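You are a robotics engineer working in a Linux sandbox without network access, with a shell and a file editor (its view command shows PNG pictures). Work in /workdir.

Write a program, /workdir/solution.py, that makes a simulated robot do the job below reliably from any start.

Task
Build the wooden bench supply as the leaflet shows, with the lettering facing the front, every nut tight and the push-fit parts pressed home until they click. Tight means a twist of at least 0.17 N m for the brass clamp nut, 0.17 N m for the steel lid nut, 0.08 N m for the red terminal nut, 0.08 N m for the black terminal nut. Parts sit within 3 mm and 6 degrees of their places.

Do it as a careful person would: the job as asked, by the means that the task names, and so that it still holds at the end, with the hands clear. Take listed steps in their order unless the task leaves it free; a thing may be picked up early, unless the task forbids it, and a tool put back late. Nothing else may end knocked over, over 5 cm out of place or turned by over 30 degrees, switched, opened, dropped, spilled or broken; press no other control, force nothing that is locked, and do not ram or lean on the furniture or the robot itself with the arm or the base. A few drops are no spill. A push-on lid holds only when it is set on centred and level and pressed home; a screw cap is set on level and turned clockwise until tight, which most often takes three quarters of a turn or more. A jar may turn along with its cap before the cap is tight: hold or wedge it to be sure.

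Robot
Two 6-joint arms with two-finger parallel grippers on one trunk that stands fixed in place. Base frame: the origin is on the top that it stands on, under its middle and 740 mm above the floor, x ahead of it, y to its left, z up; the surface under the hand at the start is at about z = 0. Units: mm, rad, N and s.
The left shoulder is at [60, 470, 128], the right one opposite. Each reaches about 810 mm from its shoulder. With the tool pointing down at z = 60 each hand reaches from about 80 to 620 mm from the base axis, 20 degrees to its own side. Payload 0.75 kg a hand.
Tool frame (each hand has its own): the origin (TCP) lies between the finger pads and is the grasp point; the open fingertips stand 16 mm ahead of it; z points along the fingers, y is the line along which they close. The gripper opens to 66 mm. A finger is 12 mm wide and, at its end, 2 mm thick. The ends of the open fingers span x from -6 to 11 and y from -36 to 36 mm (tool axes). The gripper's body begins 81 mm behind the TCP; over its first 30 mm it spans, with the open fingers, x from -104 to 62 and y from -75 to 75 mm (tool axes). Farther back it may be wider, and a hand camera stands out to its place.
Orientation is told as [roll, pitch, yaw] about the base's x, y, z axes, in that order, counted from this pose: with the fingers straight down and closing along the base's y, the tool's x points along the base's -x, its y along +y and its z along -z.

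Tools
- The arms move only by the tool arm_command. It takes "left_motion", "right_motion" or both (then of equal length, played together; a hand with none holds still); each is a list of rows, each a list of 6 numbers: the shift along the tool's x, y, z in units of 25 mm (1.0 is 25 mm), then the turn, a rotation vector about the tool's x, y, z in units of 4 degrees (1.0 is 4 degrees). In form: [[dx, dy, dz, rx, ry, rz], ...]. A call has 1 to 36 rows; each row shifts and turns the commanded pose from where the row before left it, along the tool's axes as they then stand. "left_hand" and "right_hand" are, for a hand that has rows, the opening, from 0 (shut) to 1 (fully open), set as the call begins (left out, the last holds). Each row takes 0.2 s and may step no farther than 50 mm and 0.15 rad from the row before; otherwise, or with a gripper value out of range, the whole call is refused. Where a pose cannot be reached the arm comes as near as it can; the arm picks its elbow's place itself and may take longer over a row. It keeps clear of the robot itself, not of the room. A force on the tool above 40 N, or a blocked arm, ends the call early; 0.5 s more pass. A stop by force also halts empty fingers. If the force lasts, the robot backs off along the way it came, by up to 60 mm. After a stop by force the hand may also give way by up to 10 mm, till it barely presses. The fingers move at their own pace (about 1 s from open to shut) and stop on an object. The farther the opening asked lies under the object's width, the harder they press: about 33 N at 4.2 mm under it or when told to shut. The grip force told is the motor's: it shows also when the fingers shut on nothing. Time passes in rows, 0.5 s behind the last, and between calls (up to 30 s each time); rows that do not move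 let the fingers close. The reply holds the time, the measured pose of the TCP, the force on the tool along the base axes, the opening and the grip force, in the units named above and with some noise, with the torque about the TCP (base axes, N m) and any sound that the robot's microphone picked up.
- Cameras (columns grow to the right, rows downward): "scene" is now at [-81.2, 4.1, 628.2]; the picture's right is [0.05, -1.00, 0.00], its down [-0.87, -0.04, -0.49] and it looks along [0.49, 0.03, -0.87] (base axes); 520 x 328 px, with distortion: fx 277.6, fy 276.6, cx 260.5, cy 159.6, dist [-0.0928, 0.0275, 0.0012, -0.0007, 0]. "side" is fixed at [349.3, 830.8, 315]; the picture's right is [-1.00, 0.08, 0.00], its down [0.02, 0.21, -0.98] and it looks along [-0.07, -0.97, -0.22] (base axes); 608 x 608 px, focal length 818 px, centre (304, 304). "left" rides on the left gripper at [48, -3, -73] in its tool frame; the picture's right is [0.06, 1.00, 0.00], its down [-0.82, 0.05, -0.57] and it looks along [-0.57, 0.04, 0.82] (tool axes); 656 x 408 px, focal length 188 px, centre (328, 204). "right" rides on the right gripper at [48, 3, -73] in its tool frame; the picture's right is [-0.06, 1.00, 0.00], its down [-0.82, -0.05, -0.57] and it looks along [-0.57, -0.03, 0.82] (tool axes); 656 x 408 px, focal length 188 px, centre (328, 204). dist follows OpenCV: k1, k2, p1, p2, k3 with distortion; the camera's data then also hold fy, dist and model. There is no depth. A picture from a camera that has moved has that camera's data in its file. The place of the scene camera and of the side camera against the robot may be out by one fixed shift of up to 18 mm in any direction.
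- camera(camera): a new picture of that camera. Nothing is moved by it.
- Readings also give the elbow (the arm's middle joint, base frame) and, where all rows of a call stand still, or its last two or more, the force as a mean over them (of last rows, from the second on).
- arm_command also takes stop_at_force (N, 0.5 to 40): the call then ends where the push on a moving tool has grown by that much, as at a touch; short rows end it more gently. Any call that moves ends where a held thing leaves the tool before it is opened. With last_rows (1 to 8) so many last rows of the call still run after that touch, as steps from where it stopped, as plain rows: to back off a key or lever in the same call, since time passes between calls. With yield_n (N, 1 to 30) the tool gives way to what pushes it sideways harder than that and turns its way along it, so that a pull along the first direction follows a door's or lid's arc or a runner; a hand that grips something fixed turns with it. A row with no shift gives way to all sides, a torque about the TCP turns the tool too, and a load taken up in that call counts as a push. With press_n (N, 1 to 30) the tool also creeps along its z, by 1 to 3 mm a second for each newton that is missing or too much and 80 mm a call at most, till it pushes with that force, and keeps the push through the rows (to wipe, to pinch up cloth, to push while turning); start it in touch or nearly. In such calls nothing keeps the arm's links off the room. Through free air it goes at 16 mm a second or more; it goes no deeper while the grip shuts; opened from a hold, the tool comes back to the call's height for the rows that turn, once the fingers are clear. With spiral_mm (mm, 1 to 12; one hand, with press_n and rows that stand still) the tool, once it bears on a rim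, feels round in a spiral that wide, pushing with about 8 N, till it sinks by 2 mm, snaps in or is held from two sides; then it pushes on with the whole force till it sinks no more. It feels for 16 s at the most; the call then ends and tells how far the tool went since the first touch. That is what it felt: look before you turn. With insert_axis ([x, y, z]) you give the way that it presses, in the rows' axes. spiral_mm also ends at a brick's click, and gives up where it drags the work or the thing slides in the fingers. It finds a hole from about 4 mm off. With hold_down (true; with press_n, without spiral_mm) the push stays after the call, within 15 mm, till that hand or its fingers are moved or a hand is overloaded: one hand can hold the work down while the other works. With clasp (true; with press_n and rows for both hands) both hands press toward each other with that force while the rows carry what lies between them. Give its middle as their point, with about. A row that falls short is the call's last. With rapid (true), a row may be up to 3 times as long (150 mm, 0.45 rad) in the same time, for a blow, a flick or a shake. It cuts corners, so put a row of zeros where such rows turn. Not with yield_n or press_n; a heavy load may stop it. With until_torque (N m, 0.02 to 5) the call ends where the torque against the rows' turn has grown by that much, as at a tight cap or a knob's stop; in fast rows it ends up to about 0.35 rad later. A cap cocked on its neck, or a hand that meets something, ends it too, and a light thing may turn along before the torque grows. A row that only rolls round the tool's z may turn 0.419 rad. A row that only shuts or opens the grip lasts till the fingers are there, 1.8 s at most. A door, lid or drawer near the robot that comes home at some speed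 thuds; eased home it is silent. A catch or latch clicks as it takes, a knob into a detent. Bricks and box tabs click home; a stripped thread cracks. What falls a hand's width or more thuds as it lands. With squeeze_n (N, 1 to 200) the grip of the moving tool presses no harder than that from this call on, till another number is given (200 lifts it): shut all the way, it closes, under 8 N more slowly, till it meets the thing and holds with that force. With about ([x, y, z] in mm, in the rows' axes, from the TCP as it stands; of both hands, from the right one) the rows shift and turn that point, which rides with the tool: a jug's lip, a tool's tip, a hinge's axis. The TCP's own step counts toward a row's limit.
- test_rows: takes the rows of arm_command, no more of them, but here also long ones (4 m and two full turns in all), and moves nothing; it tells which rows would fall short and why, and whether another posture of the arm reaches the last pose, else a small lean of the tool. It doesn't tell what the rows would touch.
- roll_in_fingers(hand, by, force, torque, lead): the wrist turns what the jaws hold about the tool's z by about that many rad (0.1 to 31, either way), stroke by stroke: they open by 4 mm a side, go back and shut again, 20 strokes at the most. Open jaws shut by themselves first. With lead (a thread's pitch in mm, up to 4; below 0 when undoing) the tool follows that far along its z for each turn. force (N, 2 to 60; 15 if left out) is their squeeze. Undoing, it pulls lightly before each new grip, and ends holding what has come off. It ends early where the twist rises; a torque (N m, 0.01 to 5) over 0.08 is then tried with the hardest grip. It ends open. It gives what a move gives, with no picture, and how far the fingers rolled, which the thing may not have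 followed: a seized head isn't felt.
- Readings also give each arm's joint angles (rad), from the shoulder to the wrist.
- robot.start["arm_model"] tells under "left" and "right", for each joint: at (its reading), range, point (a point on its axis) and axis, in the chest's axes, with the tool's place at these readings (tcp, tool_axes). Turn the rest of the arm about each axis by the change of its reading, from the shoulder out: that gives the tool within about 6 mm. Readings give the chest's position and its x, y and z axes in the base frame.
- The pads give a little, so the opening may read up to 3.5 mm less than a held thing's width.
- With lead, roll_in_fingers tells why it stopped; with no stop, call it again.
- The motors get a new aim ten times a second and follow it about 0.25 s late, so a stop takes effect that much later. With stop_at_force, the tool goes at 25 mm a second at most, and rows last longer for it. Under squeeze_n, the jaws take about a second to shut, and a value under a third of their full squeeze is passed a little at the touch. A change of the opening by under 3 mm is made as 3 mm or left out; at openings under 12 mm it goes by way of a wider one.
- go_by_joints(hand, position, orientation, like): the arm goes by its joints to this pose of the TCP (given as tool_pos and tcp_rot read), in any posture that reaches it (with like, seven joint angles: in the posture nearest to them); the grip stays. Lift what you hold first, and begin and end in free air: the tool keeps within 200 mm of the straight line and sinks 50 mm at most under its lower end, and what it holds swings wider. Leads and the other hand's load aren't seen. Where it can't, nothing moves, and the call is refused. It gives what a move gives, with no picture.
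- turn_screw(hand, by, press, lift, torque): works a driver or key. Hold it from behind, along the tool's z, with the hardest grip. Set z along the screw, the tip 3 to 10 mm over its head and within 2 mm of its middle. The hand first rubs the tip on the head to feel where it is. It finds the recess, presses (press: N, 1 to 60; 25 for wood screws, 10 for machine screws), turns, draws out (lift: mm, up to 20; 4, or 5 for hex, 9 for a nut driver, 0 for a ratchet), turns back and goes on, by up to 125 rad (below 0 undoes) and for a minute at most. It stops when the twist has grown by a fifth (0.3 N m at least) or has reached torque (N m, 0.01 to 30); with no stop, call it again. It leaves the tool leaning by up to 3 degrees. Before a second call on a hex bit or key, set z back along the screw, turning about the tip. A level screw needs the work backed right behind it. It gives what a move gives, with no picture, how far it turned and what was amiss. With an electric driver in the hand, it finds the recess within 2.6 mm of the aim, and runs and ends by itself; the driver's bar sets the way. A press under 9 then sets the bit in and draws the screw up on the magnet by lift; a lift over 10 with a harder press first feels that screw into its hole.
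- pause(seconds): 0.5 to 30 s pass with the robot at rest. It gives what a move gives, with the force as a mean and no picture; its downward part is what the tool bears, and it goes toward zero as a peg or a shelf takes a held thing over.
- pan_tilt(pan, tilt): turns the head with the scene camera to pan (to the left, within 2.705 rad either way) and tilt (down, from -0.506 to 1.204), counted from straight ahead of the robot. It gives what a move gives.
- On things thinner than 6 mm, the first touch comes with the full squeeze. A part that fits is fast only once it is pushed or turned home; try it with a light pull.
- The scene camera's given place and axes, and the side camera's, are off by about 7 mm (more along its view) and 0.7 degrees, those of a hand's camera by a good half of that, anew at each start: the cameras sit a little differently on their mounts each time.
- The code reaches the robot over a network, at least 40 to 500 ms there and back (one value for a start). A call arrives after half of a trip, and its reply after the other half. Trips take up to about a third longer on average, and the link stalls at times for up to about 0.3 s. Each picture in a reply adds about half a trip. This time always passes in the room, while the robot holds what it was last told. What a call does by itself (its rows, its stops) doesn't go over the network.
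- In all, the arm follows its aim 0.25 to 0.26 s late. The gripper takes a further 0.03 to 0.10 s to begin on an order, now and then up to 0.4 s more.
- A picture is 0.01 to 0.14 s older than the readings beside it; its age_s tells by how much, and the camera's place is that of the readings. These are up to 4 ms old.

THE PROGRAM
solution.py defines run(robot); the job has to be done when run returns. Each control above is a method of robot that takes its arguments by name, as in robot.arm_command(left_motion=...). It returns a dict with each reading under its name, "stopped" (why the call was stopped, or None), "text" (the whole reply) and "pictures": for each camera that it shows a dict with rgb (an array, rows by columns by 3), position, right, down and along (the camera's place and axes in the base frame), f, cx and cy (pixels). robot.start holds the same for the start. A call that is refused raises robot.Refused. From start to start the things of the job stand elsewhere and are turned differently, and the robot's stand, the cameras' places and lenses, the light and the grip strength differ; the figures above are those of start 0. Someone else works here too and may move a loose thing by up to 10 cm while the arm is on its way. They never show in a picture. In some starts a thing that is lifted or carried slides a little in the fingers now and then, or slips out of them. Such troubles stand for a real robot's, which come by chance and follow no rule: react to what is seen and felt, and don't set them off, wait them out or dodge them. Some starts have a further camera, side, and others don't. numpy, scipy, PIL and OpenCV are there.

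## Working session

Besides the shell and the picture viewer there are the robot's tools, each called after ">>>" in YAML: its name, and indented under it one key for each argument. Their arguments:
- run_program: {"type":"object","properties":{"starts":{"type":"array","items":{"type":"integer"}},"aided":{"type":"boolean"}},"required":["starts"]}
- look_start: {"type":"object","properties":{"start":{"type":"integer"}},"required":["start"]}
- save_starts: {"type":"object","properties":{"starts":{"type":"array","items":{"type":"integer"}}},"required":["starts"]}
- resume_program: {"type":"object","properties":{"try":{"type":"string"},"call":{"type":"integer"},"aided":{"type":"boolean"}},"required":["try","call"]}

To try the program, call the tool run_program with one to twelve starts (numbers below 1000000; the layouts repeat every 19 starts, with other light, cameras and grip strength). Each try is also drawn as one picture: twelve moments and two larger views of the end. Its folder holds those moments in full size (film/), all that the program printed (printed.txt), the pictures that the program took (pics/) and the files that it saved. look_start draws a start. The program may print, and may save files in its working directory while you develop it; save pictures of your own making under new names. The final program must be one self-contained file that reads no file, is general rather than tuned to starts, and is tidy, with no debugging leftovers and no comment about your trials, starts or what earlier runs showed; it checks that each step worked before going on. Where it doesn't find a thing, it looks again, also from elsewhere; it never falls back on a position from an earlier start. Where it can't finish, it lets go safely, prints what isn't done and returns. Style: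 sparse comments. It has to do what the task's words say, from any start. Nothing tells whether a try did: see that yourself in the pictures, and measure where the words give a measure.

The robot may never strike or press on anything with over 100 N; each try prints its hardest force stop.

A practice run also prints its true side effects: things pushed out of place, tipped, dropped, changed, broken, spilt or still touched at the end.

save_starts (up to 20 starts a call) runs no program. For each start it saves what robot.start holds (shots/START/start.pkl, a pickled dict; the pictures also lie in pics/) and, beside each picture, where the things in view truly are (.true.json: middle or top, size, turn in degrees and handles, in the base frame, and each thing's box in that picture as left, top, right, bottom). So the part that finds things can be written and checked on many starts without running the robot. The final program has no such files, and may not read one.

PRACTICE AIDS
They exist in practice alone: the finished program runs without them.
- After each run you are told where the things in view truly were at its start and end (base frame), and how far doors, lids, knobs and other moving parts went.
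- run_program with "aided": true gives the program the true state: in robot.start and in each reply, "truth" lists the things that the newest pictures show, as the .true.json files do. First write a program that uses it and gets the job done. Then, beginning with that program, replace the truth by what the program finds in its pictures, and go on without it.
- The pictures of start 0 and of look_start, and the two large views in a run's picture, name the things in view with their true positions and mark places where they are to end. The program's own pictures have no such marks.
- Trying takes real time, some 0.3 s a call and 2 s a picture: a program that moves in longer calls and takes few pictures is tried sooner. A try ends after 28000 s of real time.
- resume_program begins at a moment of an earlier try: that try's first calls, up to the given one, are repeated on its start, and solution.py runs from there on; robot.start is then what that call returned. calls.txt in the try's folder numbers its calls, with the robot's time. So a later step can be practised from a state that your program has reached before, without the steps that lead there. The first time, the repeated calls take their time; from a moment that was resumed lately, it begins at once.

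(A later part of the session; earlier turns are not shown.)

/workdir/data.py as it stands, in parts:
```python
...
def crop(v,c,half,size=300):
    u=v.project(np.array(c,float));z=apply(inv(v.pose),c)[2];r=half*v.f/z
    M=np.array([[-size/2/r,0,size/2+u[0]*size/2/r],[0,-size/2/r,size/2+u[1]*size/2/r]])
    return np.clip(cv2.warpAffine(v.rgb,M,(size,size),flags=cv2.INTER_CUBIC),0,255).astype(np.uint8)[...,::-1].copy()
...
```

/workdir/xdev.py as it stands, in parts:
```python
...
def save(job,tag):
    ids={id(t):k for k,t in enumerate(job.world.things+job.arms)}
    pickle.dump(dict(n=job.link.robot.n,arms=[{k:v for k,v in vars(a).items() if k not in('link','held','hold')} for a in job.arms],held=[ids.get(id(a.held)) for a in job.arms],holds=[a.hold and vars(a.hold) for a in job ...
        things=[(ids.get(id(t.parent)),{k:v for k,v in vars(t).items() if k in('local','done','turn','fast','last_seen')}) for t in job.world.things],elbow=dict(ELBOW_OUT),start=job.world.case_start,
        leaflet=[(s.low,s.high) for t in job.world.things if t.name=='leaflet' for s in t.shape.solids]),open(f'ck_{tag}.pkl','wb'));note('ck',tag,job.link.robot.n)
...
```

View /workdir/runs/049_start243/film.png

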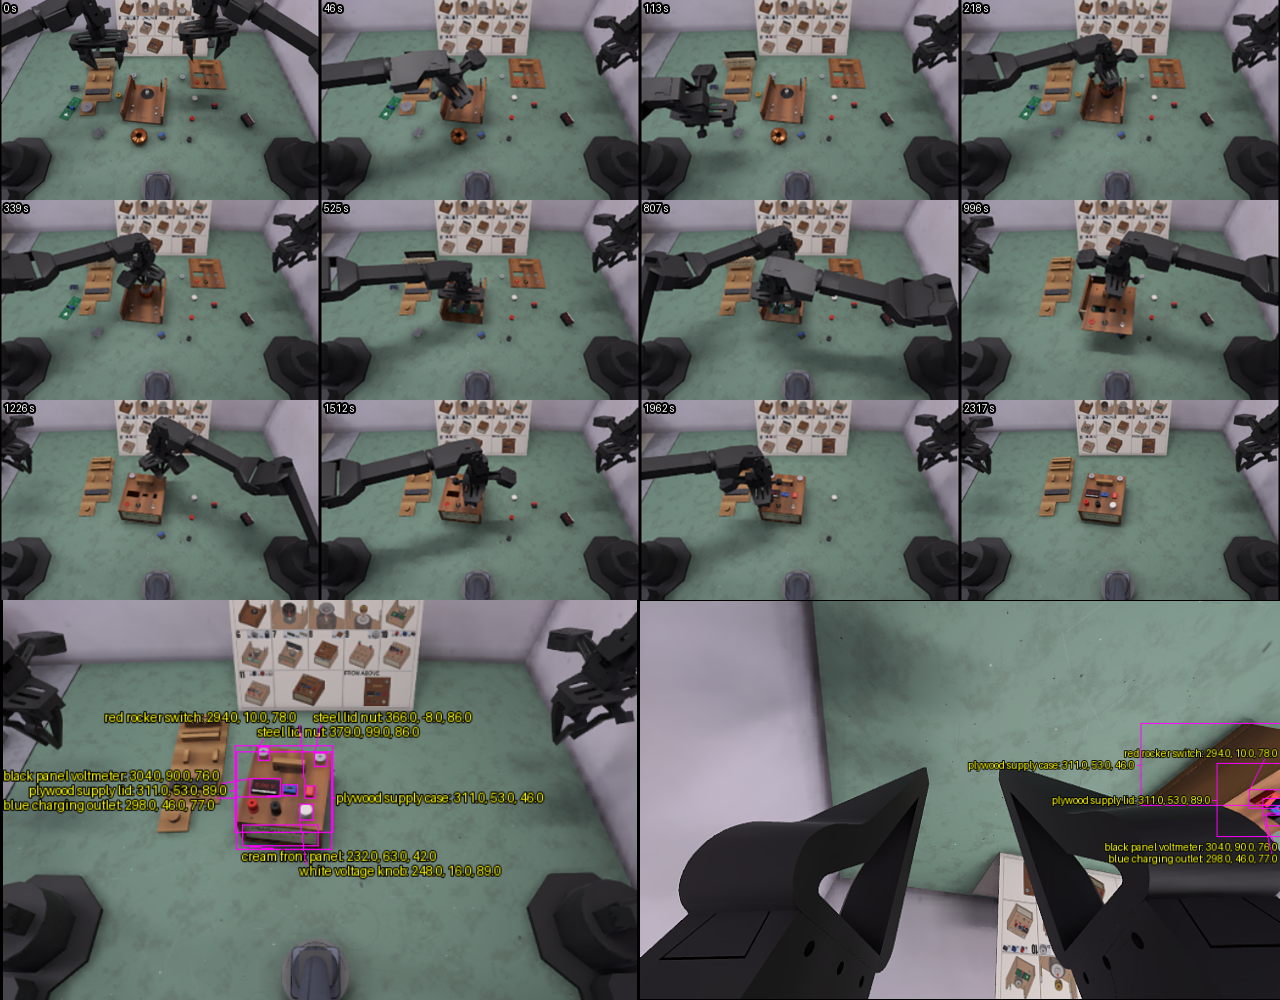

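```bash
cd /workdir && python3 - <<'E'
from PIL import Image,ImageDraw
import glob
W=Image.new('RGB',(1500,1350))
for i,s in enumerate((225,226,230,231,232,233,234,235,243)):
    m=Image.open(sorted(glob.glob(f'runs/04[89]_start{s}/film/*'))[-1]).convert('RGB');w,h=m.size
    m=m.crop((int(.33*w),int(.28*h),int(.69*w),int(.8*h))).resize((500,450),Image.LANCZOS)
    ImageDraw.Draw(m).text((5,5),str(s),fill='yellow');W.paste(m,(500*(i%3),450*(i//3)))
W.save('v/ends2.png')
E
```

```text
(no output)
```

View /workdir/v/ends2.png

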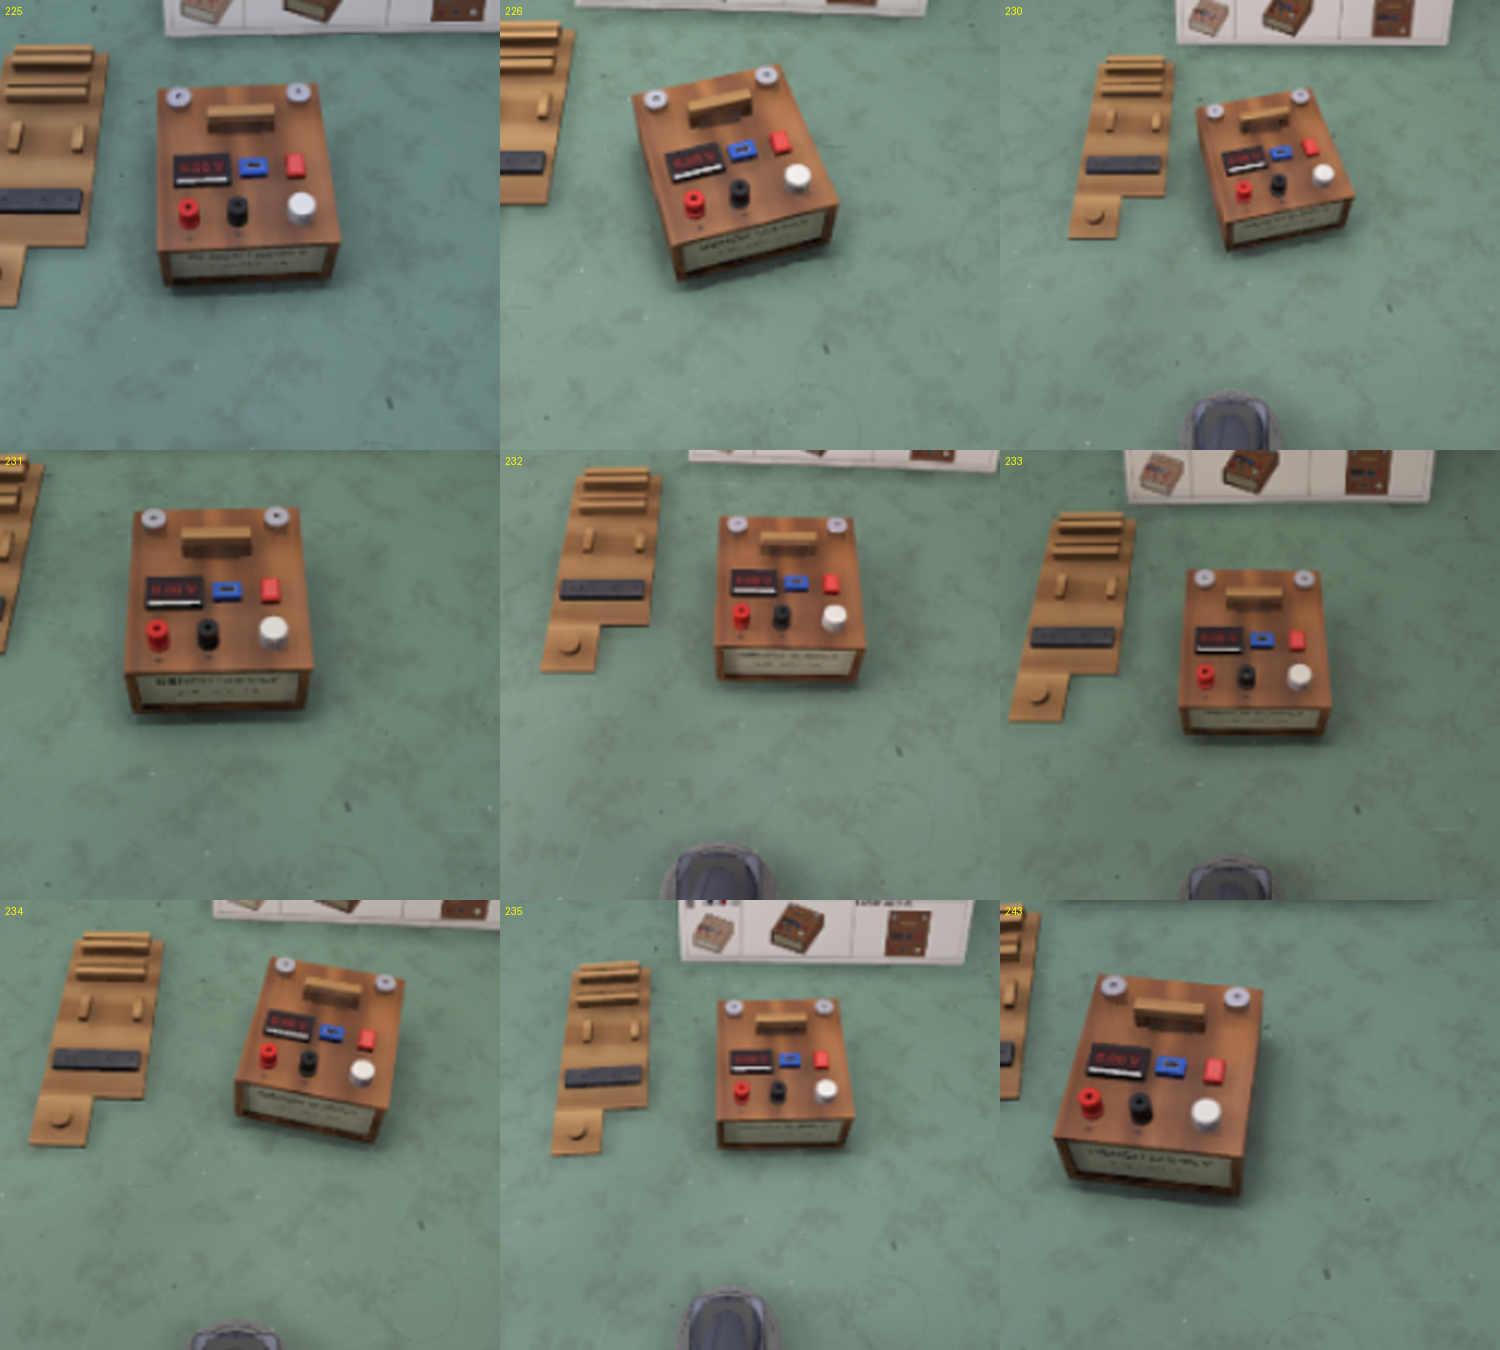

